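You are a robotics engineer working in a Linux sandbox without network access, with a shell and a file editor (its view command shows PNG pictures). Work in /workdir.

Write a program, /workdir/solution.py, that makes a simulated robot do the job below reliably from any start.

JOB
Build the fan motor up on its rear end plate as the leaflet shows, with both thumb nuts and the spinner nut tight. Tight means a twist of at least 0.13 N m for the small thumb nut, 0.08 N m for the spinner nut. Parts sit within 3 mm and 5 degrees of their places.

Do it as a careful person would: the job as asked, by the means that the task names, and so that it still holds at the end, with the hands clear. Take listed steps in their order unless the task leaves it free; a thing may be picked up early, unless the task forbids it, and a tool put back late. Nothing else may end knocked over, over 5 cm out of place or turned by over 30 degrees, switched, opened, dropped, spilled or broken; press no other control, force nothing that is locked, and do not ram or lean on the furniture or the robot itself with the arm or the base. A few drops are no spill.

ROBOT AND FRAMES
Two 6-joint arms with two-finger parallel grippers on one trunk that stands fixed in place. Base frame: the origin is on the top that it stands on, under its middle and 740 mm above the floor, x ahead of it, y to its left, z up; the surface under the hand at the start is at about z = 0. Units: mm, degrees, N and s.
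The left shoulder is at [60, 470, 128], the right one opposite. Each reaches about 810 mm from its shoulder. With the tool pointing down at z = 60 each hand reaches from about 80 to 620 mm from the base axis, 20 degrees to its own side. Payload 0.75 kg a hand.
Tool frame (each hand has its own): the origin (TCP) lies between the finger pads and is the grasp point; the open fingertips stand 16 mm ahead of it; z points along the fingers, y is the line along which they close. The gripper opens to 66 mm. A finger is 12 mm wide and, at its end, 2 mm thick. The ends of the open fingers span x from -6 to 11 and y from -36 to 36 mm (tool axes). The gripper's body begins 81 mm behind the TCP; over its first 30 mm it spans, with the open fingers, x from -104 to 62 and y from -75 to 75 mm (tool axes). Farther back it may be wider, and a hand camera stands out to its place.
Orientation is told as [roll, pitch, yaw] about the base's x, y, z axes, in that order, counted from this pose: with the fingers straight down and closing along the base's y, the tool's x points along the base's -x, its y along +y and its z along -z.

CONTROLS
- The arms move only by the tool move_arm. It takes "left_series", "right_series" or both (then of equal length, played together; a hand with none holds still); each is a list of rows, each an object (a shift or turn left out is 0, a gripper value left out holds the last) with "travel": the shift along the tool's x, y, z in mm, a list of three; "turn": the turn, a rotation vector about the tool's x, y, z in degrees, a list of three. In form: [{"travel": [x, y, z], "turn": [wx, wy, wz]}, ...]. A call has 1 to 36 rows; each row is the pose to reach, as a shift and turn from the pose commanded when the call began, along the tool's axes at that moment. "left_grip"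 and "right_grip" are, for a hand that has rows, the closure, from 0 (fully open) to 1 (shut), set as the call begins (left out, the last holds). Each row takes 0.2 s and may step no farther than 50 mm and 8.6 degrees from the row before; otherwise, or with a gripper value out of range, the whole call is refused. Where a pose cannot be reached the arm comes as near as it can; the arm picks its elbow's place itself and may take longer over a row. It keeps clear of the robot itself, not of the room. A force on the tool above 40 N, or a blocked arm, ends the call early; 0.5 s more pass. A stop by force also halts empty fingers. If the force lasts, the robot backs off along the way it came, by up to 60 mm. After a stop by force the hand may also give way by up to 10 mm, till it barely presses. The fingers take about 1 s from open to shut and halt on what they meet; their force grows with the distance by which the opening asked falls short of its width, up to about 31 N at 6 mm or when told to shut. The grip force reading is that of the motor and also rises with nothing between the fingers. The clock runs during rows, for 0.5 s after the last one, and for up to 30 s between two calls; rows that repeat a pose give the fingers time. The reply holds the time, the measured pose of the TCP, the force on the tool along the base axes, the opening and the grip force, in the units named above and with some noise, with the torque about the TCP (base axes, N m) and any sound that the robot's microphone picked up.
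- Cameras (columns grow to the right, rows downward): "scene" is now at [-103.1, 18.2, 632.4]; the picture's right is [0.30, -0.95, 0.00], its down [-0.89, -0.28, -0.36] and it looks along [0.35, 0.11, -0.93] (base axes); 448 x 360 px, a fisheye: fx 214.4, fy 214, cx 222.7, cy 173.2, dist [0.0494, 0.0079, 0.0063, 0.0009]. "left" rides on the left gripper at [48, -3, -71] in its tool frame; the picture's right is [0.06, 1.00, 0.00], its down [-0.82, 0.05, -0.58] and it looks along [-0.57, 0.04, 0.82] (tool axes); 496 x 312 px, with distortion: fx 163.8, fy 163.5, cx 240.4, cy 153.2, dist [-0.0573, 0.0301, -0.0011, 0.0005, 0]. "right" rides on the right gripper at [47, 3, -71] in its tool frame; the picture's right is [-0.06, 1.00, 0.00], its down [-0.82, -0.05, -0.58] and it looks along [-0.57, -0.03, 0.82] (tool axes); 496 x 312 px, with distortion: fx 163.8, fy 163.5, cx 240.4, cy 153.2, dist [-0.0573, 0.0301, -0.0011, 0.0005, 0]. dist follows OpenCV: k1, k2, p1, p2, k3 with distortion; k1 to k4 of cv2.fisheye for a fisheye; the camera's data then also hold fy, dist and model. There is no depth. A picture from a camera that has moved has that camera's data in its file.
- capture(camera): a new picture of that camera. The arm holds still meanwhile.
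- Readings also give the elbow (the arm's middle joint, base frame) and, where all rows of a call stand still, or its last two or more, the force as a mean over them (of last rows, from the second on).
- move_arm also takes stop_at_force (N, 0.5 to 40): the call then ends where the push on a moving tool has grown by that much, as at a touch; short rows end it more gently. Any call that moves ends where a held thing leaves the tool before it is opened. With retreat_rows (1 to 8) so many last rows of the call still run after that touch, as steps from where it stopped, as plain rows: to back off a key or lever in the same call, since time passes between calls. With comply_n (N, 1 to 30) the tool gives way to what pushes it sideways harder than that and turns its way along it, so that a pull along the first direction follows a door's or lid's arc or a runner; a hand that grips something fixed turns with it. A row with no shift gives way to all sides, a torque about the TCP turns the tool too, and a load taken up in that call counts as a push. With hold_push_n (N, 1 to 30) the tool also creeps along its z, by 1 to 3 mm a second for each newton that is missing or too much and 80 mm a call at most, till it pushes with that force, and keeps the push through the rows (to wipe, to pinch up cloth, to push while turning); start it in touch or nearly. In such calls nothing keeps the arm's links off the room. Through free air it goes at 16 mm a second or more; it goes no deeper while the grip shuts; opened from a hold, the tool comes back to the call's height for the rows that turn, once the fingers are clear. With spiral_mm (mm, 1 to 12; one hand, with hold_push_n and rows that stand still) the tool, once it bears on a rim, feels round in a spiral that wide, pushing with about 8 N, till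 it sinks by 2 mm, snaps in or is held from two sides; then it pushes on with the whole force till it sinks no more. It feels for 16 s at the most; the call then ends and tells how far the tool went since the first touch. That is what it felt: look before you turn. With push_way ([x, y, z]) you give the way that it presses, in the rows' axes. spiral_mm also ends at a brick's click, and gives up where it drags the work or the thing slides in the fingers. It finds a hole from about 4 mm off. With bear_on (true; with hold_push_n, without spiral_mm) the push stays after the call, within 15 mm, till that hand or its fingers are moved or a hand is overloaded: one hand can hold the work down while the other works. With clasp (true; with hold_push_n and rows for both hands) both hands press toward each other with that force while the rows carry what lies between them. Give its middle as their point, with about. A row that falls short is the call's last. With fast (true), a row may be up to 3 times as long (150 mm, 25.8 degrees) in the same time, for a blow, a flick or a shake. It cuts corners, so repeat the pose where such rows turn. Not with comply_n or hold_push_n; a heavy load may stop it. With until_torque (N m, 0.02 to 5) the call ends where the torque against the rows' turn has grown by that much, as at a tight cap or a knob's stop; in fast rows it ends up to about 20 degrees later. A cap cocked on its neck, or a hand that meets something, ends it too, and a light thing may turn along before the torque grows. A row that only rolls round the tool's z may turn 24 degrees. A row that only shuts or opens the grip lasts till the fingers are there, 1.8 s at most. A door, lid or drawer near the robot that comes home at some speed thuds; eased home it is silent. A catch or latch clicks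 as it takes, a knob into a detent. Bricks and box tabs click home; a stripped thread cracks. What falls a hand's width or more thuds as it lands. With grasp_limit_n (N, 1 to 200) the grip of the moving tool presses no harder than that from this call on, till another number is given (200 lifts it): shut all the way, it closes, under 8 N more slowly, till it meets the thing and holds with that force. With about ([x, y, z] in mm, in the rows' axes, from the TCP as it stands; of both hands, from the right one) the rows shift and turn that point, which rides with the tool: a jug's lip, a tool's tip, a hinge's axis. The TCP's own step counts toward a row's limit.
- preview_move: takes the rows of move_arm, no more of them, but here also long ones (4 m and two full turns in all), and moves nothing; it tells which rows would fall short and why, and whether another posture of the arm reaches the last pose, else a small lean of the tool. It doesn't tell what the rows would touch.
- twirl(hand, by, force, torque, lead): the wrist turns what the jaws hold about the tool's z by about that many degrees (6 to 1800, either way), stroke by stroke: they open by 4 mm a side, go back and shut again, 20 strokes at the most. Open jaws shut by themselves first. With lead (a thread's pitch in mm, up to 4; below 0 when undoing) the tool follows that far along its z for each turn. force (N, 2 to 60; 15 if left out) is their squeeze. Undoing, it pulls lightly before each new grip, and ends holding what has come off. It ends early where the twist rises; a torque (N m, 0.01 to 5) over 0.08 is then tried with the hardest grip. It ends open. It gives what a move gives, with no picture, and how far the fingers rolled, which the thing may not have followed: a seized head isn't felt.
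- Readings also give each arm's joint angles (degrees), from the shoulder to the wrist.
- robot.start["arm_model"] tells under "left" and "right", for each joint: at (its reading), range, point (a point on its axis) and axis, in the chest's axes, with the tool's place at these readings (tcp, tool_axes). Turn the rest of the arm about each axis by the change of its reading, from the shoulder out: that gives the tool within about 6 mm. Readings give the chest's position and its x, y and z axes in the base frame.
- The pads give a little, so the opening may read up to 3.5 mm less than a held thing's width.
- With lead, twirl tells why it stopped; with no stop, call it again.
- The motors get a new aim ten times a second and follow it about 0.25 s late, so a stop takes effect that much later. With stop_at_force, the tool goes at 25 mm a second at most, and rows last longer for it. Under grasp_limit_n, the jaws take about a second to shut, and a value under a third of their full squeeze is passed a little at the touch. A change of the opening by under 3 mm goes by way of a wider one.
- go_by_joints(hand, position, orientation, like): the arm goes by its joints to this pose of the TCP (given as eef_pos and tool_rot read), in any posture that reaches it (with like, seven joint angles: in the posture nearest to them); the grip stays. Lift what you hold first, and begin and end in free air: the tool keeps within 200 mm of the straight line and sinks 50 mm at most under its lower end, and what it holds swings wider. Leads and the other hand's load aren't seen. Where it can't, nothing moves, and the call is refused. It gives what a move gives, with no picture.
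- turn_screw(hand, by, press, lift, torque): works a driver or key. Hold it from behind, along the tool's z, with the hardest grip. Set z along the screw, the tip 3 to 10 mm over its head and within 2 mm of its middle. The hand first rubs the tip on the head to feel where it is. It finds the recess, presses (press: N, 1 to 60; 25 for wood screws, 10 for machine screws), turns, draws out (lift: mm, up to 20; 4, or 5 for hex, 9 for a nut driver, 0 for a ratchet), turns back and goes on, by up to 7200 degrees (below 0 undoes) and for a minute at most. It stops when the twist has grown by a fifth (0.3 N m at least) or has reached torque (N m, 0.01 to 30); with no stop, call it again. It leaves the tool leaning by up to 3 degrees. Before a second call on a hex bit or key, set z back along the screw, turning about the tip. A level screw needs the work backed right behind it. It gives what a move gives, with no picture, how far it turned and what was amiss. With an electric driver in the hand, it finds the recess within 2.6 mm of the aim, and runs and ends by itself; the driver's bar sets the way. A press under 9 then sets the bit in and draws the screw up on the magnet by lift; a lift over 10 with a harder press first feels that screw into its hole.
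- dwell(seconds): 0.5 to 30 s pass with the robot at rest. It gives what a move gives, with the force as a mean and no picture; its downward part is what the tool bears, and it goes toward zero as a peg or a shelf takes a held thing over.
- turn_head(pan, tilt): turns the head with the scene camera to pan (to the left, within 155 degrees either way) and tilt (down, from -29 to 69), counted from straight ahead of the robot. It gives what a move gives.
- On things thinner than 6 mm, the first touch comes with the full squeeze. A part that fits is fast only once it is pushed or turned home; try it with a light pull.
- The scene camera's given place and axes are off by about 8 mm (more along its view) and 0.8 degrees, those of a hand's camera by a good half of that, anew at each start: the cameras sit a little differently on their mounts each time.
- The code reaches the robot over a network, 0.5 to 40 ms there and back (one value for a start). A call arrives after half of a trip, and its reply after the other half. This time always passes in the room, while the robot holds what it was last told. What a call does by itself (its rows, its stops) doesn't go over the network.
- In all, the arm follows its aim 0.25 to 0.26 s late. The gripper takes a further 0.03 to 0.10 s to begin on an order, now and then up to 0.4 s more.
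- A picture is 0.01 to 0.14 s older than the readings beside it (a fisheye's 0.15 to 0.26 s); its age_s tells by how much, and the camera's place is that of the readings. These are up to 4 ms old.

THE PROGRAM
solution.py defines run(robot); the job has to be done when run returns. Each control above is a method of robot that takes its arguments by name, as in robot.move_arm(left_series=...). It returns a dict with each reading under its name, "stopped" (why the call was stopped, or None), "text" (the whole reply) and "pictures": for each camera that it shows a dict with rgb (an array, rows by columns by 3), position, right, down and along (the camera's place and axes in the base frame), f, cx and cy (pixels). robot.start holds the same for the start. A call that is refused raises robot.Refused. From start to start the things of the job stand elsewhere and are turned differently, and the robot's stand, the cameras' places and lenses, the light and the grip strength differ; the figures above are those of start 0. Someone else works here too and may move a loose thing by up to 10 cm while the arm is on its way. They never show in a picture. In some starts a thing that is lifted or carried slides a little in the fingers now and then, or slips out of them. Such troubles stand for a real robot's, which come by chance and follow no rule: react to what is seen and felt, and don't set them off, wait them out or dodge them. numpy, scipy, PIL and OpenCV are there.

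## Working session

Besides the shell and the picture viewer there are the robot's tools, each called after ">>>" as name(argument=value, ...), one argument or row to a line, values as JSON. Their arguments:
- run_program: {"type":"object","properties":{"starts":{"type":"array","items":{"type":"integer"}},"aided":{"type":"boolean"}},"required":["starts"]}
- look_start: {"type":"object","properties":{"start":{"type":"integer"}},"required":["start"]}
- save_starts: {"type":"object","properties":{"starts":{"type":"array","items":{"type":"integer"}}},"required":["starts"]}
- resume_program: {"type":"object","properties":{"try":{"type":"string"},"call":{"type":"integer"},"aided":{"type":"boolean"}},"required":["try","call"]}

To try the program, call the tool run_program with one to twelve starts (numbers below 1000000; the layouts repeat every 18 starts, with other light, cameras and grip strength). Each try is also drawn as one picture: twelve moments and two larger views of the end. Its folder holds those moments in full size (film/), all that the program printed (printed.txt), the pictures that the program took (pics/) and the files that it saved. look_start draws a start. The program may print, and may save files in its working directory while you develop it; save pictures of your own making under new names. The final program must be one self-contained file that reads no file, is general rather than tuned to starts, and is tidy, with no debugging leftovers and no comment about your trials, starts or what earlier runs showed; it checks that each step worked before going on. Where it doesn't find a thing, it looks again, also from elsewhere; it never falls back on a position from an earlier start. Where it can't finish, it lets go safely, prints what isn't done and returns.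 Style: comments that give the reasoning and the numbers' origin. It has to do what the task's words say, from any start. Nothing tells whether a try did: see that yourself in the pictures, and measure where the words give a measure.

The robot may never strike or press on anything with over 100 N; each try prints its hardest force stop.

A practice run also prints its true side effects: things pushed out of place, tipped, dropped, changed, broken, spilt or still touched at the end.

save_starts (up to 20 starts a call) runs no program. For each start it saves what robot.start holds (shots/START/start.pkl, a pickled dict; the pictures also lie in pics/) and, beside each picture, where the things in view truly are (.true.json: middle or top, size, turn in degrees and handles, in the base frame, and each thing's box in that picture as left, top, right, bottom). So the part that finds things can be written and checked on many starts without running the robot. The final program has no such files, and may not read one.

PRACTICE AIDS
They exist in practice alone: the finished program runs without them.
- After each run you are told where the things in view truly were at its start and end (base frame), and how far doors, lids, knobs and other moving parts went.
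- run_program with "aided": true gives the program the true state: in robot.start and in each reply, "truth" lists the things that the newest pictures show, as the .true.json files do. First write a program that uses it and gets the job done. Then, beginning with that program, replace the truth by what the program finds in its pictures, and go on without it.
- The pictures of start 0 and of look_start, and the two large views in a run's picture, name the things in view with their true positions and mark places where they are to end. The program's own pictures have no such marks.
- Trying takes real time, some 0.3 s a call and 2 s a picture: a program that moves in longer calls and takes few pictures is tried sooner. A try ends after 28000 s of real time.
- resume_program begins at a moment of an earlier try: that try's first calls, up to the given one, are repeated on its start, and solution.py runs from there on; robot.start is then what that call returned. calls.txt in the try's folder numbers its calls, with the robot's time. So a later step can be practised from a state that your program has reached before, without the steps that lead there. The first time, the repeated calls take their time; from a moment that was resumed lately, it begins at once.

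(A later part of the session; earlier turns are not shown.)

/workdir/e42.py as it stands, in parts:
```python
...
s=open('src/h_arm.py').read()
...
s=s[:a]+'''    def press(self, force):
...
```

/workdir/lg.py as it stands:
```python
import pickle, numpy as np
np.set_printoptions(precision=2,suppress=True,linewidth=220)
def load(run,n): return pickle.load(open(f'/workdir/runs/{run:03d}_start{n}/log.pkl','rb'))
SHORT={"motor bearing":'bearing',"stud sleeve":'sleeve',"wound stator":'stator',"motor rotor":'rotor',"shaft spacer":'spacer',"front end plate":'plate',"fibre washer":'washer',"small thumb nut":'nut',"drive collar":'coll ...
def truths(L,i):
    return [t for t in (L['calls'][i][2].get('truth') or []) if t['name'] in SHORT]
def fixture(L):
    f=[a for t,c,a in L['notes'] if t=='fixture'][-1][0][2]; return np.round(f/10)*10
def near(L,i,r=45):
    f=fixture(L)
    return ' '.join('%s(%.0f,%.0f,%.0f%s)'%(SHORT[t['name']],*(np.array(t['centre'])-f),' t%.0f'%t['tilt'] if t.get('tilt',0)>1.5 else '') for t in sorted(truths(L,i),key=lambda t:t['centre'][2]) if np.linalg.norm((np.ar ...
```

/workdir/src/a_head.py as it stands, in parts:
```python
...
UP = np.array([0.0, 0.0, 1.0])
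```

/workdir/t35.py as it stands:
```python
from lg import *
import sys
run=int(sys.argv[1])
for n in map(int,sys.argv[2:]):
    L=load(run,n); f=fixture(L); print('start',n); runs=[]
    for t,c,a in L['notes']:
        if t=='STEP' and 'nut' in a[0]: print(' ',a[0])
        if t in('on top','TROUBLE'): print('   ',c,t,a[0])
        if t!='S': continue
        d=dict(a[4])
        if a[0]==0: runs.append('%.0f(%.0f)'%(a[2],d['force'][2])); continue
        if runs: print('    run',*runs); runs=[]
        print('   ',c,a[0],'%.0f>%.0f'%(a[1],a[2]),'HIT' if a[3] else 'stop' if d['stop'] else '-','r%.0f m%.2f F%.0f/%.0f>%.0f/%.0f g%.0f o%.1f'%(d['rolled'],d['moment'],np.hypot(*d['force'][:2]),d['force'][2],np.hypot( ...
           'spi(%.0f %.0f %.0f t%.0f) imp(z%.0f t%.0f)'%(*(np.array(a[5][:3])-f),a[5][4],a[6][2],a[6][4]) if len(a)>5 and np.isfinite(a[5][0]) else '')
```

```bash
cd /workdir && cat > t48.py <<'E'
from lg import *
import sys
run,n,a,b=map(int,sys.argv[1:5]); names=sys.argv[5].split(',')
L=load(run,n); f=fixture(L)
for i in range(a,b+1):
    name,args,r,lines=L['calls'][i]
    ts=' '.join('%s(%.0f,%.0f,%.0f y%.0f t%.0f)'%(SHORT[t['name']][:3],*(np.array(t['centre'])-f),t['yaw'],t.get('tilt',0)) for t in truths(L,i) if SHORT[t['name']] in names and np.linalg.norm((np.array(t['centre'])-f)[:2])<45)
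    print(i,name[:4],{k[-5:]:round(v,2) for k,v in args.items() if isinstance(v,float)},np.round(np.array(r['left_eef_pos'])-f,1),'y%.0f'%r['left_tool_rot'][2],'F',np.round(r['left_force']),'o%.1f'%r['left_grip_width'],(r['stopped'] or '')[28:60],ts)
E
python t48.py 30 8 768 803 nut | cut -c1-150; sed -n '425,440p' runs/030_start8/log.txt | cut -c1-170
```

```text
768 move {'_grip': 1.0} [ 16.4 -20.4  79.5] y-31 F [ 2. -3.  8.] o14.6  nut(23,-23,66 y123 t0)
769 move {} [ 16.5 -20.6  79.5] y-31 F [-11.  15.   1.] o14.6  nut(23,-23,66 y123 t0)
770 move {} [ 16.5 -20.6  79.5] y-31 F [-14.  20.   0.] o14.6  nut(23,-23,66 y123 t0)
771 move {'orque': 0.2} [ 17.9 -18.8  79.4] y-54 F [0. 1. 0.] o14.6 ): the torque grew by the amount nut(23,-23,66 y103 t0)
772 move {} [ 17.9 -18.8  79.4] y-54 F [0. 1. 0.] o14.6  nut(23,-23,66 y103 t0)
773 move {} [ 17.7 -18.5  79.4] y-54 F [ 4. -4.  2.] o14.6  nut(23,-23,66 y103 t0)
774 move {'_grip': 0.61} [ 15.6 -21.3  79.2] y-54 F [ 4. -5.  0.] o25.6  nut(23,-23,66 y103 t0)
775 move {'_grip': 0.61} [ 15.  -21.2  77.8] y-32 F [ 4. -5.  0.] o25.6  nut(23,-23,66 y103 t0)
776 move {} [ 17.5 -19.2  80.5] y-31 F [1. 1. 1.] o25.6  nut(23,-23,66 y103 t0)
777 move {} [ 17.9 -19.3  80.4] y-31 F [ 2. -2.  3.] o25.6  nut(23,-23,66 y103 t0)
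778 move {} [ 16.3 -19.1  78.1] y-32 F [ 3. -2.  2.] o25.6  nut(23,-23,66 y103 t0)
779 move {} [ 16.  -19.7  80.5] y-32 F [-2.  2.  0.] o25.6  nut(23,-23,66 y103 t0)
780 move {'_grip': 1.0} [ 15.7 -19.8  80.4] y-32 F [-0.  2.  3.] o14.1  nut(23,-23,66 y103 t0)
781 move {} [ 15.8 -19.9  80.4] y-32 F [-11.  15.  -2.] o14.1  nut(23,-23,66 y103 t0)
782 move {} [ 15.8 -20.   80.4] y-32 F [-15.  20.  -1.] o14.1  nut(23,-23,66 y103 t0)
783 move {'orque': 0.2} [ 16.3 -15.6  80.5] y-57 F [-17.  24.   2.] o12.1  nut(23,-23,66 y101 t0)
784 move {} [ 13.1 -11.1  80.1] y-57 F [-3.  0.  5.] o0.0  nut(23,-23,66 y101 t0)
785 move {} [ 11.  -11.9  80.3] y-57 F [-4.  3. -2.] o0.0 : the held thing left the tool;  nut(23,-23,66 y101 t0)
786 move {'_grip': 0.61} [ 11.1 -11.8  80.4] y-57 F [-1. -1. -1.] o24.9  nut(23,-23,66 y101 t0)
.653 817s sink [ 0.16 -0.47  2.4 ] 101.69 [0.40 -1.60 4.10]
.654 818s sink [ 0.66 -0.12  2.3 ] 99.49 [1.30 -0.70 7.40]
.655 818s sink [ 0.33 -0.06  4.1 ] 99.49 [0.90 -0.40 9.40]
656 818s low -0.93 [ 0.18 -0.06] 
659 822s tug 0.50 [-1.10 3.20 -18.30]
.762 1015s press [0. 0. 0.] [-0.02  0.12  0.  ] [-3.60 4.10 -4.60]
765 1020s S 0.06 11.50 -0.50 True force:[-3.6  4.1 -4.6] rolled:12.03 moment:-0.06 after:[-0.7  1.1 -0.1] m0:0.02 grip:32.80 opening:15.90 stop:True moved:[ 0.59  0.49 -0
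.769 1026s press [ 6.86 -6.8   0.  ] [-0.2   0.28  0.12] [-10.60 15.00 0.90]
.770 1027s press [ 8.32 -8.26  0.  ] [-0.23  0.34  0.14] [-13.80 19.50 0.00]
774 1036s S 0.20 -0.50 -20.50 True force:[-13.8  19.5   0. ] rolled:23.04 moment:-0.10 after:[0.  1.2 0.3] m0:0.09 grip:33.00 opening:14.60 stop:True moved:[ 2.42  2.74 -
.781 1048s press [ 6.86 -6.8   0.  ] [-0.15  0.31  0.1 ] [-11.00 14.60 -1.80]
.782 1049s press [ 8.32 -8.26  0.  ] [-0.26  0.36  0.15] [-15.20 19.90 -0.80]
787 1056s TROUBLE stopped in row 1 (left hand): the held thing left the tool; the commanded pose is now the measured one 
790 1062s inspect thumb nut [ 1.26  0.49 -0.05] 0.62 0.72 0.82 3.17
803 1085s TROUBLE the thumb nut is not between the fingers 
806 1088s inspect thumb nut [ 1.83 -0.13 -0.15] 0.70 0.77 0.91 1.63Traceback (most recent call last):
  File "/workdir/t48.py", line 8, in <module>
    print(i,name[:4],{k[-5:]:round(v,2) for k,v in args.items() if isinstance(v,float)},np.round(np.array(r['left_eef_pos'])-f,1),'y%.0f'%r['left_tool_rot'][2],'F',np.round(r['left_force']),'o%.1f'%r['left_grip_width'],(r['stopped'] or '')[28:60],ts)
                                                                                                          ~^^^^^^^^^^^^^^^^
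KeyError: 'left_eef_pos'
```

```bash
cd /workdir && python t48.py 30 17 952 961 nut | cut -c1-170;  sed -n '466,472p' runs/030_start17/log.txt | cut -c1-170; python t35.py 30 2 17 0 7 10 15 16 | awk '/spinner nut/{p=0} /^start/{p=1} p' | grep -v "thumb nut$" | awk '/^start/{printf "\n%s: ", $2; next} {printf "%s %s %s | ", $2,$3,$4}'
```

```text
952 move {} [-18.8  12.8  88.1] y-11 F [ 0. -1.  3.] o23.2  nut(-13,23,66 y-126 t0)
953 move {'_grip': 0.87} [-20.8  11.5  87.1] y-70 F [-1. -0.  2.] o16.3  nut(-13,23,66 y-127 t0)
954 move {'_grip': 0.64} [-20.6  12.5  85.8] y-12 F [ 0. -3.  1.] o23.5  nut(-13,23,66 y-127 t0)
955 move {'_grip': 0.87} [-21.7  14.   85.5] y-71 F [-1.  1.  1.] o15.9  nut(-13,23,66 y-128 t0)
956 move {'_grip': 0.64} [-20.9  13.3  85.3] y-12 F [-0.  1.  0.] o23.1  nut(-13,23,66 y-128 t0)
957 move {'_grip': 0.87} [-23.2  18.8  84.9] y-71 F [-3.  6.  9.] o13.4  nut(-13,23,66 y-131 t0)
958 move {'_grip': 0.61} [-21.   14.3  84.9] y-71 F [0. 0. 1.] o25.5  nut(-13,23,66 y-131 t0)
839 1141s tug 2.17 [-1.40 1.70 -14.30]
.940 1333s press [0. 0. 0.] [0.05 0.12 0.24] [-0.40 -0.50 -1.00]
943 1340s S 0.06 9.50 0.50 False force:[-0.4 -0.5 -1. ] rolled:25.65 moment:0.10 after:[-0.9 -1.1 -0.9] m0:0.04 grip:22.50 opening:15.80 stop:False moved:[0.76 0.6  0.28]
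.947 1346s press [0. 0. 0.] [0.09 0.2  0.1 ] [0.10 -4.20 -1.80]
950 1352s S 0.06 0.50 -0.50 False force:[ 0.1 -4.2 -1.8] rolled:25.82 moment:0.10 after:[-1.4  1.4 -1.9] m0:0.06 grip:22.30 opening:15.90 stop:False moved:[0.62 1.25 0.2 
959 1367s TROUBLE the thumb nut is not between the fingers 
962 1370s inspect thumb nut [0.46 1.84 2.76] 0.71 0.65 0.65 2.61

2: 0.06 16>8 HIT | 0.2 8>-16 - | 0.2 -16>-24 - | 0.2 -24>-26 - | 0.06 16>6 HIT | 0.2 6>-6 - | 0.2 -6>-16 - | 0.2 -16>-20 - | 
17: 0.06 10>0 HIT | 0.2 0>-16 - | 0.2 -16>-18 HIT | 0.2 -18>-22 - | 0.06 10>0 - | 0.06 0>-0 - | TROUBLE the thumb | 0.06 -16>-16 HIT | 0.2 -16>-20 - | 0.2 -20>-22 - | 0.2 -22>-24 - | 
0: 0.06 10>4 HIT | 0.2 4>-20 - | 0.2 -20>-22 HIT | 0.2 -22>-24 HIT | 0.06 14>-2 HIT | 0.2 -2>-18 - | 0.2 -18>-26 - | 0.2 -26>-28 HIT | 
7: TROUBLE stopped in | TROUBLE the front | 0.06 12>0 HIT | 0.2 0>-16 - | 0.2 -16>-16 HIT | 0.2 -16>-30 - | 0.06 14>0 HIT | 0.2 0>-24 - | 0.2 -24>-24 HIT | 0.2 -24>-24 HIT | 
10: TROUBLE a thumb | 0.06 14>10 HIT | 0.2 10>-14 - | 0.2 -14>-18 HIT | 0.2 -18>-22 - | 0.06 10>4 HIT | 0.2 4>-20 - | 0.2 -20>-22 - | 0.2 -22>-24 - | 
15: 0.06 10>-2 HIT | 0.2 -2>-26 - | 0.2 -26>-26 HIT | 0.2 -26>-28 - | 0.06 8>4 HIT | 0.2 4>-14 - | 0.2 -14>-14 HIT | 0.2 -14>-14 HIT | 
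16: 0.06 8>6 HIT | 0.2 6>-18 - | 0.2 -18>-24 HIT | 0.2 -24>-24 HIT | 0.06 8>4 HIT | 0.2 4>-20 - | 0.2 -20>-22 HIT | 0.2 -22>-22 HIT | Traceback (most recent call last):
  File "/workdir/t48.py", line 8, in <module>
    print(i,name[:4],{k[-5:]:round(v,2) for k,v in args.items() if isinstance(v,float)},np.round(np.array(r['left_eef_pos'])-f,1),'y%.0f'%r['left_tool_rot'][2],'F',np.round(r['left_force']),'o%.1f'%r['left_grip_width'],(r['stopped'] or '')[28:60],ts)
                                                                                                          ~^^^^^^^^^^^^^^^^
KeyError: 'left_eef_pos'
```

```bash
cd /workdir && sed -i "s/    name,args,r,lines=L\['calls'\]\[i\]/&\n    if 'left_eef_pos' not in r: print(i,name); continue/" t48.py && python t48.py 30 8 787 816 nut | cut -c1-150; python t48.py 30 8 757 767 nut | cut -c1-150
```

```text
787 capture
788 move {} [ 25.9 -24.6 132.4] y-15 F [ 6. -7.  2.] o24.9  nut(23,-23,66 y101 t0)
789 move {'_grip': 0.0} [ 25.8 -24.6 132.5] y-15 F [ 5. -6.  2.] o66.1  nut(23,-23,66 y101 t0)
790 capture
791 move {'_grip': 0.64} [ 25.5 -24.  130.4] y-15 F [ 5. -8.  2.] o23.6  nut(23,-23,66 y101 t0)
792 move {} [ 22.1 -22.9 105.8] y-14 F [ 2. -1.  3.] o23.6  nut(23,-23,66 y101 t0)
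793 move {} [ 21.2 -22.3 107.4] y-15 F [-2.  4.  0.] o23.6  nut(23,-23,66 y101 t0)
794 move {} [ 21.2 -23.3  88.9] y-15 F [1. 0. 2.] o23.6  nut(23,-23,66 y101 t0)
795 move {} [ 21.9 -24.   87.4] y-14 F [-0. -0.  3.] o23.6  nut(23,-23,66 y101 t0)
796 move {} [ 21.5 -24.2  87.4] y-15 F [0. 0. 1.] o23.6  nut(23,-23,66 y101 t0)
797 move {} [ 21.7 -22.6  85.7] y-15 F [-0.  1.  0.] o23.6  nut(23,-23,66 y101 t0)
798 move {'_grip': 0.87} [ 20.7 -21.7  85. ] y-74 F [ 2. -3.  8.] o16.1  nut(23,-23,66 y100 t0)
799 move {'_grip': 0.64} [ 20.4 -23.2  84.1] y-16 F [ 1. -2.  1.] o23.1  nut(23,-23,66 y100 t0)
800 move {} [ 21.6 -23.2  86.7] y-15 F [ 0. -0.  3.] o23.1  nut(23,-23,66 y100 t0)
801 move {'_grip': 0.87} [ 19.3 -15.9  85.7] y-74 F [-7. 11.  7.] o12.6  nut(23,-23,66 y100 t0)
802 move {'_grip': 0.61} [ 20.5 -21.2  84.1] y-74 F [-3.  4. -1.] o25.5  nut(23,-23,66 y100 t0)
803 capture
804 move {} [ 16.8 -18.  133.1] y-74 F [ 0.  0. -3.] o25.5  nut(23,-23,66 y100 t0)
805 move {'_grip': 0.0} [ 17.3 -18.2 134.1] y-74 F [-0.  0. -3.] o65.5  nut(23,-23,66 y100 t0)
806 capture
807 move {'_grip': 0.64} [ 17.3 -18.9 137.5] y-16 F [ 0. -1. -2.] o23.3  nut(23,-23,66 y100 t0)
808 move {} [ 21.7 -20.3 109.7] y-15 F [-1.  2.  0.] o23.3  nut(23,-23,66 y100 t0)
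809 move {} [ 21.7 -22.1 109.4] y-15 F [ 0. -0.  2.] o23.3  nut(23,-23,66 y100 t0)
810 move {} [ 22.1 -23.4  87.4] y-14 F [ 0. -1.  2.] o23.3  nut(23,-23,66 y100 t0)
811 move {'_grip': 0.87} [ 21.2 -24.1  86.1] y-74 F [ 1. -2.  5.] o16.0  nut(23,-23,66 y100 t0)
812 move {'_grip': 0.64} [ 20.6 -23.7  84.4] y-16 F [-0.  1.  1.] o22.9  nut(23,-23,66 y100 t0)
813 move {'_grip': 0.87} [ 19.3 -15.8  84.1] y-75 F [-3.  6. 10.] o12.7  nut(23,-23,66 y100 t0)
814 move {'_grip': 0.61} [ 21.2 -21.8  84. ] y-75 F [-0.  4.  0.] o25.8  nut(23,-23,66 y100 t0)
815 capture
816 move {} [ 18.1 -17.8 131.5] y-76 F [-1.  0. -3.] o25.8  nut(23,-23,66 y100 t0)
757 move {'_grip': 0.87} [ 21.1 -22.8  85.4] y-75 F [ 2. -1.  3.] o16.0  nut(23,-23,66 y135 t0)
758 move {'_grip': 0.61} [ 20.4 -22.5  84.9] y-33 F [-0.  0.  1.] o25.8  nut(23,-23,66 y135 t0)
759 move {} [ 22.7 -22.8  82.5] y-31 F [ 1. -2.  2.] o25.8  nut(23,-23,66 y135 t0)
760 move {} [ 21.2 -22.7  81.7] y-31 F [ 1. -2.  2.] o25.8  nut(23,-23,66 y135 t0)
761 move {'_grip': 1.0} [ 20.8 -22.8  81.3] y-31 F [-0.  3.  2.] o15.9  nut(23,-23,66 y135 t0)
762 move {} [ 20.8 -22.7  81.3] y-31 F [-4.  4. -5.] o15.9  nut(23,-23,66 y135 t0)
763 move {'orque': 0.06} [ 20.9 -22.7  81.3] y-43 F [-1.  1. -0.] o15.9 : the torque grew by the amount  nut(23,-23,66 y123 t0)
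764 move {} [ 20.9 -22.7  81.3] y-43 F [ 0.  2. -0.] o15.9  nut(23,-23,66 y123 t0)
765 move {'_grip': 0.61} [ 20.9 -22.7  81.3] y-43 F [ 0. -0.  1.] o25.9  nut(23,-23,66 y123 t0)
766 move {'_grip': 0.61} [ 20.2 -22.8  80.9] y-32 F [-1.  1.  0.] o25.9  nut(23,-23,66 y123 t0)
767 move {} [ 16.2 -21.1  80.6] y-32 F [ 1. -0.  2.] o25.9  nut(23,-23,66 y123 t0)
```

```bash
cd /workdir && for r in 023 025 026 027 028 029 030; do echo "run $r: $(ls -d runs/${r}_start* | wc -l) starts, picks $(cat runs/${r}_start*/log.txt | grep -c ' shut ')"; grep -H "TROUBLE" runs/${r}_start*/log.txt | grep "slipped\|held thing" | cut -c6-130; done; grep -H "said" runs/0{23,25,26,27,28,29,30}_start*/log.txt | grep -i "thud\|crack\|click" | cut -c6-150 | head -20
```

```text
run 023: 12 starts, picks 161
023_start6/log.txt:399 724s TROUBLE stopped in row 12 (left hand): the held thing left the tool; the commanded pose is now th
run 025: 6 starts, picks 23
run 026: 6 starts, picks 122
run 027: 6 starts, picks 101
027_start10/log.txt:488 614s TROUBLE stopped in row 11 (left hand): the held thing left the tool; the commanded pose is now t
027_start10/log.txt:489 614s TROUBLE the sleeve has slipped out of the fingers 
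027_start10/log.txt:860 1123s TROUBLE stopped in row 26 (left hand): the held thing left the tool; the commanded pose is now 
027_start10/log.txt:861 1123s TROUBLE the spinner nut has slipped out of the fingers 
027_start12/log.txt:837 1096s TROUBLE stopped in row 7 (left hand): the held thing left the tool; the commanded pose is now t
027_start12/log.txt:838 1096s TROUBLE the spinner nut has slipped out of the fingers 
027_start3/log.txt:486 620s TROUBLE stopped in row 8 (left hand): the held thing left the tool; the commanded pose is now the
027_start3/log.txt:487 620s TROUBLE the front end plate has slipped out of the fingers 
run 028: 6 starts, picks 134
028_start3/log.txt:103 165s TROUBLE stopped in row 6 (left hand): the held thing left the tool; the commanded pose is now the
028_start3/log.txt:104 165s TROUBLE the bearing has slipped out of the fingers 
028_start3/log.txt:568 744s TROUBLE stopped in row 9 (left hand): the held thing left the tool; the commanded pose is now the
028_start3/log.txt:569 744s TROUBLE the front end plate has slipped out of the fingers 
028_start3/log.txt:906 1253s TROUBLE the thumb nut has slipped out of the fingers 
run 029: 8 starts, picks 164
run 030: 8 starts, picks 166
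030_start7/log.txt:577 742s TROUBLE stopped in row 13 (left hand): the held thing left the tool; the commanded pose is now th
030_start7/log.txt:579 748s TROUBLE the front end plate has slipped out of the fingers 
030_start8/log.txt:787 1056s TROUBLE stopped in row 1 (left hand): the held thing left the tool; the commanded pose is now th
023_start14/log.txt:379 693s said heard: thud | hardest press of base, trunk or arm so far: 45 N
023_start16/log.txt:876 1548s said heard: thud, thud
023_start2/log.txt:1321 2364s said heard: thud | hardest press of base, trunk or arm so far: 36 N
023_start6/log.txt:557 1010s said heard: thud, thud
```

```bash
cd /workdir && sed -n '352,378p' runs/030_start7/log.txt | cut -c1-210; python t48.py 30 7 570 580 plate | cut -c1-140; cat src/j_find.py
```

```text
.550 699s sink [ 0.39 -0.48  0.62] 73.08 [0.20 -0.60 2.50]
.551 699s sink [ 0.09 -0.2   1.22] 69.80 [0.60 -0.10 2.30]
.552 700s sink [ 0.07 -0.21  4.23] 69.58 [1.60 1.20 11.30]
553 700s low -0.77 [ 0.75 -0.88] 
558 706s inspect sleeve [-0.36  0.46  0.04] 0.66 0.68 0.85 0.25
558 706s STEP front end plate
558 706s pick plate(196.1 95.3 1.7 y161) left yaw 161 lean 0 room 10.0 merit 8.2 open 66
.561 714s watch []
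.563 716s watch []
563 716s seen plate(195.5 94.9 0.8 y161) [-0.62 -0.39 -0.87] 0.78 0.72 0.90
572 731s shut [-0.75  0.07 -0.82] 56.90 33.10
574 733s held plate(0.7 0.0 -0.6 y-180) [0.24 0.26 0.01] 0.67 56.90 plate(1.0 0.3 -0.6 y180)
577 742s TROUBLE stopped in row 13 (left hand): the held thing left the tool; the commanded pose is now the measured one 
577 742s set down plate(160.0 40.0 1.7 y-90)
579 748s TROUBLE the front end plate has slipped out of the fingers 
.581 753s survey 5
.583 755s survey 6
.585 757s survey 9
.587 759s survey 10
.589 762s survey 11
.591 765s survey 12
.594 772s survey 18
.597 780s survey 28
.599 782s survey 29
599 782s found [157.97  40.81  18.71] impeller(389.5 -64.4 0.0):0.85 plate(168.8 93.3 1.7 y4):0.83 collar(429.1 37.1 0.0):0.86 nut(288.7 180.0 0.0):0.78 washer(380.1 289.9 17.0):0.69 washer(344.6 285.0 17.0):0.
599 782s pick plate(168.8 93.3 1.7 y4) left yaw -86 lean 0 room 28.8 merit 9.8 open 66
.602 795s watch []
570 move {} [-112.9   11.7  -13.3] y159 F [1. 1. 5.] o65.9  
571 move {} [-113.9   11.2  -13. ] y159 F [ 0. -2.  2.] o66.0  
572 move {'_grip': 1.0} [-114.5   11.3  -13.3] y159 F [ 0. -0.  5.] o56.9  
573 move {} [-113.4   12.7    8.7] y159 F [ 0. -1. -4.] o56.9  
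574 capture
575 move {} [-38.3  -1.8 159.8] y-78 F [-4.  6. -2.] o56.9  pla(-40,9,147 y-168 t0)
576 move {} [  2.9  -6.  158.8] y-5 F [ 3. -5.  2.] o2.5 ): the held thing left the tool; 
577 capture
578 move {} [-150.   -49.     4.7] y-92 F [ 0. -0.  1.] o0.0  
579 capture
580 move {'_grip': 0.0} [-29.9 -63.8 175.1] y-0 F [-6.  8. -4.] o66.2  


# ------------------------------------------------------------ finding things

CELL = 1.25         # mm for each cell of a map of the table


class Patch:
    """A rectangle of the table, as a grid of cells, and what a set of views shows of it."""

    def __init__(self, views, low, high):
        self.views, self.low = views, np.array(low, float)
        self.size = np.int32(np.ceil((np.array(high) - low) / CELL / 8)) * 8
        self._edges = {}

    def place(self, cells):
        return self.low + np.array(cells) * CELL

    def flattened(self, view, height):
        """The view's picture laid on a level: its cells, their colours, and how finely the view shows each."""
        reach = 1.3 * (view.position[2] - height)
        first, last = (np.int32(np.clip((view.position[:2] + way * reach - self.low) / CELL / 8, 0, self.size // 8)) * 8
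                       for way in (-1, 1))
        if (last - first).min() < 16:
            return None
        xs, ys = (self.low[i] + (np.arange(first[i], last[i], 4) + 1.5) * CELL for i in (0, 1))
        points = np.stack(np.broadcast_arrays(xs[:, None], ys, height), axis=-1)
        pixels = cv2.resize(np.float32(view.project(points)), None, fx=4, fy=4)
        ranges = np.linalg.norm(points - view.position, axis=-1)
        fineness = (view.position[2] - height) * view.matrix[0, 0] / ranges**2 * (ranges < 1.6 * reach / 1.3)
        free = cv2.erode(cv2.remap(view.free(), pixels, None, cv2.INTER_NEAREST), np.ones((5, 5), np.uint8))
        return ((slice(first[0], last[0]), slice(first[1], last[1])),
                cv2.remap(np.float32(view.rgb), pixels, None, cv2.INTER_CUBIC),
                cv2.resize(np.float32(fineness), None, fx=4, fy=4) * (free > 0))

    def edges(self, height):
        """Edges that the views agree on at a level, as complex numbers: their size tells how clear an
        edge is (up to 1), their angle is twice that of its normal."""
        if height not in self._edges:
            total, weights = np.zeros(self.size, np.complex64), np.full(self.size, 0.02, np.float32)
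            for cells, rgb, fineness in filter(None, (self.flattened(view, height) for view in self.views)):
                gx, gy = (cv2.Scharr(rgb, -1, *order, scale=1 / 32) for order in ((0, 1), (1, 0)))
                mean = np.full((1, 3), 1 / 3, np.float32)
                edge = cv2.transform(gx * gx - gy * gy, mean) + 2j * cv2.transform(gx * gy, mean)
                contrast = np.sqrt(abs(edge)) + 1e-3
                total[cells] += edge / (contrast * (contrast + 6 * CELL * fineness)) * fineness**3
                weights[cells] += fineness**3
            self._edges[height] = total / weights
        return self._edges[height]

    def rings(self, height, diameters, count):
        """The places where these concentric circles fit best at a level, with their scores."""
        half = int(max(diameters) / 2 / CELL) + 3
        offsets = (np.arange(-half, half + 1)[:, None] + 1j * np.arange(-half, half + 1)) * CELL
        band = sum(np.exp(-((abs(offsets) - diameter / 2) / 0.8)**2) / diameter**0.5 for diameter in diameters)
        kernel, edges = band / band.sum() * np.exp(2j * np.angle(offsets)), self.edges(height)
        score = sum(cv2.filter2D(np.ascontiguousarray(part(edges)), -1, np.float32(part(kernel)))
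                    for part in (np.real, np.imag))
        peaks = np.argwhere((score == cv2.dilate(score, np.ones((9, 9), np.uint8))) & (score > 0.05))
        peaks = peaks[np.argsort(-score[tuple(peaks.T)])[:count]]
        return [(self.place(peak), score[tuple(peak)]) for peak in peaks]


def nearest_views(views, thing, count):
    """The views that show the thing's top from nearest."""
    rim = circle(CENTRE, 12, thing.kind.rings[0], 10.0)[:, :3] @ thing.axes.T + thing.position
    showing = [view for view in views if view.shows(rim).all()]
    return sorted(showing, key=lambda view: np.linalg.norm(view.position - rim[0]))[:count]


def colour_misfit(thing, views):
    """How many of its kind's spreads the thing's colour is off."""
    diameter, height = thing.kind.paint
    points = circle(CENTRE, diameter / 2, height, 2.0)[:, :3] @ thing.axes.T + thing.position
    # 8 grey levels are added, so that the grain in dark things does not make a colour.
    red, green, blue = np.median([np.log((sample(view.rgb, view.project(points)).mean(0) + 8) / (view.table_colour() + 8))
                                  for view in views], axis=0)
    colour = np.array([red - green, blue - green, (red + green + blue) / 3])
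    return np.linalg.norm((colour - thing.kind.colour) / thing.kind.colour_spread)


def covers(thing, points, margin=0.0):
    """Whether points lie over or under the thing."""
    local = (np.asarray(points)[..., :2] - thing.position[:2]) @ thing.axes[:2, :2]
    return np.any([(local @ solid.normals[:-2, :2].T < solid.offsets[:-2] + margin).all(-1)
                   for solid in thing.shape if isinstance(solid, Prism)], axis=0)


def settle_on_edges(thing, views, others):
    """Fits a thing that is known to within a few millimetres. Returns it with the share of edges found."""
    kind, lean = thing.kind, 0
    if kind.square:
        thing = search(thing, views[:3], 2, [(0, 0, yaw) for yaw in range(0, 90, 6)], others)[0]
    if kind is PLATE:
        # It is wide and flat, and may lie aslant on other things.
        leans = [(x, y, 0) for x in range(-21, 22, 7) for y in range(-21, 22, 7) if np.hypot(x, y) < 23]
        thing, lean = search(thing, views[:4], 3, leans, others, range(-6, 7, 2))[0], 4
    if kind.square or kind is FIXTURE:
        yaws = (0, 90) if kind.square else range(-6, 7, 2)
        thing = fit(thing, views, [2, 2, 1.5, lean, lean, 4], others, reaches=(2, 1.5))[0]
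        thing = search(thing, views, 1, [(0, 0, yaw) for yaw in yaws], others)[0]
    return fit(thing, views, [2, 2, 1.5, lean, lean, 3], others, reaches=(1.5, 1, 1))


def levelled(thing):
    """A part put exactly level at the height of what it lies on, unless it lies aslant or on other parts."""
    foot = min(thing.kind.feet, key=lambda foot: abs(foot - thing.position[2]))
    if thing.kind is PLATE and (thing.tilt() > 2.5 or foot > min(PLATE.feet)):
        return thing
    return Thing(thing.kind, (*thing.position[:2], foot), about_z(thing.yaw()))


def sightings(patch, kind, others):
    """Things of a kind that a patch may show, clear of the others, each with its merit."""
    level, diameters = kind.rings
    for foot in kind.feet:
        for place, _ in patch.rings(foot + level, diameters, 6 if kind.large else 30):
            thing = Thing(kind, (*place, foot))
            if any(covers(other, place) for other in others):
                continue
            views = nearest_views(patch.views, thing, 6)
            if len(views) >= 2 and colour_misfit(thing, views) < 3.6:
                near = [other for other in others if np.linalg.norm(other.position[:2] - place) < 110]
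                thing, share = settle_on_edges(thing, views, near)
                # Real parts show half their edges or more; a colour one spread off weighs like 3 % of them.
                yield thing, share - 0.03 * colour_misfit(thing, views)**2


def alike(thing, other):
    return thing.kind is other.kind and np.linalg.norm(thing.position - other.position) < 4


def find(patch, wanted, known, fixed, doubted):
    """The best matches for a list of kinds, from the patch or among the known things, with their merits.

    Doubted things are earlier matches that did not hold from near."""
    found = {}
    # Large things go first, since their holes and rims look like small rings.
    for group in [[kind] for kind in KINDS if kind.large] + [[kind for kind in KINDS if not kind.large]]:
        candidates = {thing: merit for thing, merit in known.items() if thing.kind in group}
        for kind in group:
            if sum(thing.kind is kind and merit > 0.5 for thing, merit in known.items()) < wanted.count(kind):
                for thing, merit in sightings(patch, kind, fixed + list(found)):
                    candidates[thing] = merit - 0.12 * sum(alike(thing, other) for other in doubted)
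        for thing in sorted(candidates, key=candidates.get, reverse=True):
            if (candidates[thing] > 0.28 and not any(covers(other, thing.position, 2) for other in found)
                    and sum(other.kind is thing.kind for other in found) < wanted.count(thing.kind)):
                found[thing] = candidates[thing]
    return found


def across_rail(views, thing):
    """The direction (degrees) across the rail that a thing lies on, from the edges next to it."""
    patch = Patch(views, thing.position[:2] - 20, thing.position[:2] + 20)
    distance = np.linalg.norm(patch.place(np.moveaxis(np.indices(patch.size), 0, -1)) - thing.position[:2], axis=-1)
    return np.angle(patch.edges(RAIL)[(distance > 9) & (distance < 17)].mean(), deg=True) / 2
```

```bash
cd /workdir && cat > t49.py <<'E'
from lg import *
for run,n,c0,name in [(27,10,488,'sleeve'),(27,10,860,'spinner'),(27,12,837,'spinner'),(27,3,486,'plate'),(28,3,103,'bearing'),(28,3,568,'plate'),(28,3,906,'nut'),(30,7,577,'plate'),(23,6,399,'washer')]:
    L=load(run,n); f=fixture(L); seen=[]
    r=L['calls'][c0-1][2]
    print(run,n,c0,name,'hand',np.round(r.get('left_eef_pos',0)),np.round(L['calls'][c0-2][2].get('left_eef_pos',0)),'fix',f)
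    pre={tuple(t['centre']) for i in range(0,c0-1) for t in truths(L,i) if SHORT[t['name']]==name}
    for i in range(c0-1,min(c0+60,len(L['calls']))):
        for t in truths(L,i):
            k=(tuple(t['centre']),t.get('tilt',0))
            if SHORT[t['name']]==name and k not in seen and not any(np.linalg.norm(np.array(k[0])-p)<3 for p in pre): seen.append(k)
    print('    ',seen[:4])
    print('    ',[ (c,t,str(a[0])[:45]) for t,c,a in L['notes'] if c0+2<c<c0+150 and t in('TROUBLE','STEP','GAVE UP')][:5])
E
python t49.py | cut -c1-260
```

```text
27 10 488 sleeve hand [294. 262. 186.] 0 fix [310.  80.  30.]
     [((283.0, 103.0, 120.0), 1)]
     [(544, 'STEP', 'front end plate'), (569, 'TROUBLE', 'a front end plate was not where it had been'), (613, 'STEP', 'washer'), (613, 'STEP', 'washer'), (613, 'STEP', 'thumb nut')]
27 10 860 spinner hand [213. 124. 191.] 0 fix [310.  80.  30.]
     [((161.0, 148.0, 64.0), 63)]
     []
27 12 837 spinner hand [284. 215. 187.] 0 fix [270.  80.  30.]
     [((306.0, 262.0, 65.0), 63), ((300.0, 263.0, 65.0), 63), ((291.0, 264.0, 64.0), 63), ((286.0, 264.0, 64.0), 63)]
     []
27 3 486 plate hand [228. 481. 190.] 0 fix [310. 180.  30.]
     [((224.0, 484.0, 5.0), 0), ((225.0, 482.0, 28.0), 1), ((144.0, 195.0, 19.0), 1), ((148.0, 192.0, 9.0), 1)]
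     [(572, 'STEP', 'washer'), (572, 'STEP', 'washer'), (572, 'STEP', 'thumb nut'), (572, 'STEP', 'thumb nut'), (572, 'STEP', 'blue collar')]
28 3 103 bearing hand [274. 345.  61.] [273. 345.  37.] fix [310. 180.  30.]
     [((272.0, 336.0, 21.0), 0), ((270.0, 336.0, 21.0), 0), ((270.0, 335.0, 46.0), 1), ((311.0, 181.0, 51.0), 1)]
     [(157, 'STEP', 'sleeve'), (207, 'STEP', 'sleeve'), (231, 'TROUBLE', 'a sleeve was not where it had been')]
28 3 568 plate hand [164. 189. 193.] 0 fix [310. 180.  30.]
     [((147.0, 189.0, 5.0), 0), ((308.0, 179.0, 168.0), 0), ((309.0, 181.0, 156.0), 0), ((309.0, 181.0, 153.0), 0)]
     [(634, 'STEP', 'washer'), (674, 'STEP', 'washer'), (711, 'STEP', 'thumb nut')]
28 3 906 nut hand [245. 418. 246.] 0 fix [310. 180.  30.]
     [((148.0, -68.0, 7.0), 0), ((150.0, -67.0, 25.0), 1), ((286.0, 203.0, 126.0), 1), ((287.0, 203.0, 122.0), 0)]
     []
30 7 577 plate hand [313.  74. 189.] [272.  78. 190.] fix [310.  80.  30.]
     [((174.0, 96.0, 5.0), 0), ((170.0, 96.0, 5.0), 0), ((170.0, 94.0, 26.0), 0), ((314.0, 86.0, 169.0), 0)]
     [(646, 'STEP', 'washer'), (693, 'STEP', 'washer')]
23 6 399 washer hand [174. 198. 193.] 0 fix [310.  30.  30.]
     []
     [(426, 'STEP', 'front end plate'), (458, 'STEP', 'washer'), (492, 'STEP', 'washer'), (519, 'STEP', 'thumb nut')]
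```

```bash
cd /workdir && grep -v "^\." runs/027_start10/log.txt | awk '$1>=470 && $1<=530' | cut -c1-200 | head -14; echo; grep -v "^\." runs/028_start3/log.txt | awk '$1>=880 && $1<=945' | cut -c1-200 | head -24; python - <<'E'
from lg import *
for run,n,a,b,name in [(27,10,483,492,'sleeve'),(28,3,895,908,'nut')]:
    L=load(run,n)
    for i in range(a,b):
        r=L['calls'][i][2]
        print(i,L['calls'][i][0],r.get('left_eef_pos'),r.get('left_grip_width'),r.get('right_grip_width'),[(t['centre'],t.get('tilt',0)) for t in truths(L,i) if SHORT[t['name']]==name and t['centre'][1]>130 or SHORT[t['name']]==name=='nut'],[l for l in L['calls'][i][3] if 'heard' in l])
E
```

```text
472 591s inspect sleeve [ 0.8  -1.    0.02] 0.28 0.55 0.59 0.82
472 591s STEP sleeve
472 591s pick sleeve(289.7 349.7 0.0) left yaw 0 lean 0 room 38.1 merit 9.4 open 28
476 597s seen sleeve(289.7 349.6 -0.0) [ 0.   -0.03 -0.03] 0.68 0.78 1.24
484 610s shut [-0.44  0.22 -0.64] 10.80 28.30
486 612s held sleeve(-0.4 0.0 4.4) [ 0.11 -0.17  0.02] 0.49 10.80
488 614s TROUBLE stopped in row 11 (left hand): the held thing left the tool; the commanded pose is now the measured one 
489 614s TROUBLE the sleeve has slipped out of the fingers 
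508 646s found [294.04 260.83 165.62] impeller(396.1 -71.8 0.0):0.64 plate(180.5 179.7 1.7 y-150):1.00 collar(388.6 127.9 0.0):0.81 spinner(147.2 -96.0 0.0):0.81 nut(292.4 -244.1 0.0):0.72 washer(382.
508 646s pick sleeve(290.9 346.9 0.0) left yaw -45 lean 0 room 30.2 merit 9.5 open 28
512 655s seen sleeve(290.9 346.9 -0.0) [-0.02 -0.02 -0.05] 0.67 0.82 1.51
519 666s shut [ 0.33  0.95 -0.33] 10.80 28.20
521 668s held sleeve(-0.4 0.0 4.7) [-0.2  -0.25 -0.01] 0.62 10.80
523 672s held sleeve(-0.6 -0.3 4.7 t0.9) [ 0.09 -0.03  0.02] 0.56 10.80

885 1220s N [2.50 1.00 0.16 0 200] -7.50 -11.50 25.13 0.02 0.16 [1.10 1.30 5.40] 33.10 [16.10 16.10 16.20] [ 0.04 -0.8   0.07] [-0.85  1.62  0.78] 
890 1225s inspect thumb nut [0.99 0.19 0.71] 1.05 0.78 0.87 1.56
890 1225s STEP thumb nut
890 1225s pick nut(385.9 -96.1 0.0) right yaw 90 lean 0 room 32.9 merit 5.6 open 32
895 1235s seen nut(385.1 -95.7 0.0) [-0.8   0.39  0.04] 0.43 0.62 2.97
902 1246s shut [-1.15  0.42 -1.7 ] 15.90 33.20
904 1248s held nut(0.4 0.0 4.3) [-0.29  0.27 -0.01] 0.47 15.90
904 1248s set down nut(150.0 -70.0 0.0)
906 1253s TROUBLE the thumb nut has slipped out of the fingers 
928 1291s found [148.73 -69.02  17.62] impeller(384.3 7.4 0.0):0.58 spinner(178.4 -16.1 0.0):0.78 collar(68.1 125.5 0.0):0.73 nut(150.6 -69.4 0.0):0.67
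928 1291s pick nut(150.6 -69.4 0.0) left yaw -105 lean 0 room 37.4 merit 9.9 open 32
933 1303s seen nut(149.5 -69.9 -0.1) [-1.12 -0.49 -0.09] 0.67 0.74 2.00
940 1314s shut [ 0.44 -0.71  1.4 ] 15.90 32.70
942 1316s held nut(-1.9 0.0 7.4) [-0.17 -0.02 -0.04] 0.69 15.90
945 1322s held nut(-2.0 -0.0 7.4) [-0.15  0.32  0.03] 0.50 15.90
945 1322s post [-0.   -0.06 -0.  ] 0.35 [-0.    0.19  0.  ]
483 move_arm [290.9, 350.0, 21.0] 28.0 65.9 [([288.0, 350.0, 8.0], 0)] []
484 move_arm [290.5, 350.5, 20.7] 10.8 65.9 [([288.0, 349.0, 8.0], 0)] []
485 move_arm [291.5, 349.3, 44.7] 10.8 65.9 [([289.0, 348.0, 32.0], 0)] []
486 capture None None None [([289.0, 348.0, 32.0], 0)] []
487 move_arm [294.5, 261.5, 186.4] 0.0 65.9 [([289.0, 347.0, 8.0], 0)] ['heard: thud']
488 capture None None None [([289.0, 347.0, 8.0], 0)] []
489 capture None None None [([289.0, 347.0, 8.0], 0)] []
490 move_arm [380.5, 423.6, 205.1] 65.9 65.9 [([289.0, 347.0, 8.0], 0)] []
491 capture None None None [([289.0, 347.0, 8.0], 0)] []
895 capture None None None [([384.0, -94.0, 7.0], 0), ([333.0, 157.0, 96.0], 0)] []
896 move_arm [245.5, 418.0, 246.4] 66.0 32.0 [([384.0, -94.0, 7.0], 0), ([333.0, 157.0, 96.0], 0)] []
897 move_arm [245.4, 418.1, 246.3] 66.0 32.0 [([384.0, -94.0, 7.0], 0), ([333.0, 157.0, 96.0], 0)] []
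898 move_arm [245.3, 418.1, 246.2] 66.0 32.0 [([384.0, -94.0, 7.0], 0), ([333.0, 157.0, 96.0], 0)] []
899 move_arm [245.3, 418.2, 246.1] 66.0 32.0 [([384.0, -94.0, 7.0], 0), ([333.0, 157.0, 96.0], 0)] []
900 move_arm [245.2, 418.2, 246.1] 66.0 32.0 [([384.0, -94.0, 7.0], 0), ([333.0, 157.0, 96.0], 0)] []
901 move_arm [245.2, 418.2, 246.0] 66.0 32.0 [([384.0, -94.0, 7.0], 0), ([333.0, 157.0, 96.0], 0)] []
902 move_arm [245.2, 418.3, 246.0] 66.0 15.9 [([383.0, -94.0, 7.0], 0), ([333.0, 157.0, 96.0], 0)] []
903 move_arm [245.1, 418.3, 246.0] 66.0 15.9 [([383.0, -95.0, 26.0], 1), ([333.0, 157.0, 96.0], 0)] []
904 capture None None None [([383.0, -95.0, 26.0], 1), ([333.0, 157.0, 96.0], 0)] []
905 move_arm [245.0, 418.4, 245.9] 66.0 0.0 [([148.0, -68.0, 7.0], 0), ([333.0, 157.0, 96.0], 0)] []
906 capture None None None [([148.0, -68.0, 7.0], 0), ([333.0, 157.0, 96.0], 0)] []
907 move_arm [245.0, 418.4, 245.9] 66.0 0.0 [([148.0, -68.0, 7.0], 0), ([333.0, 157.0, 96.0], 0)] []
```

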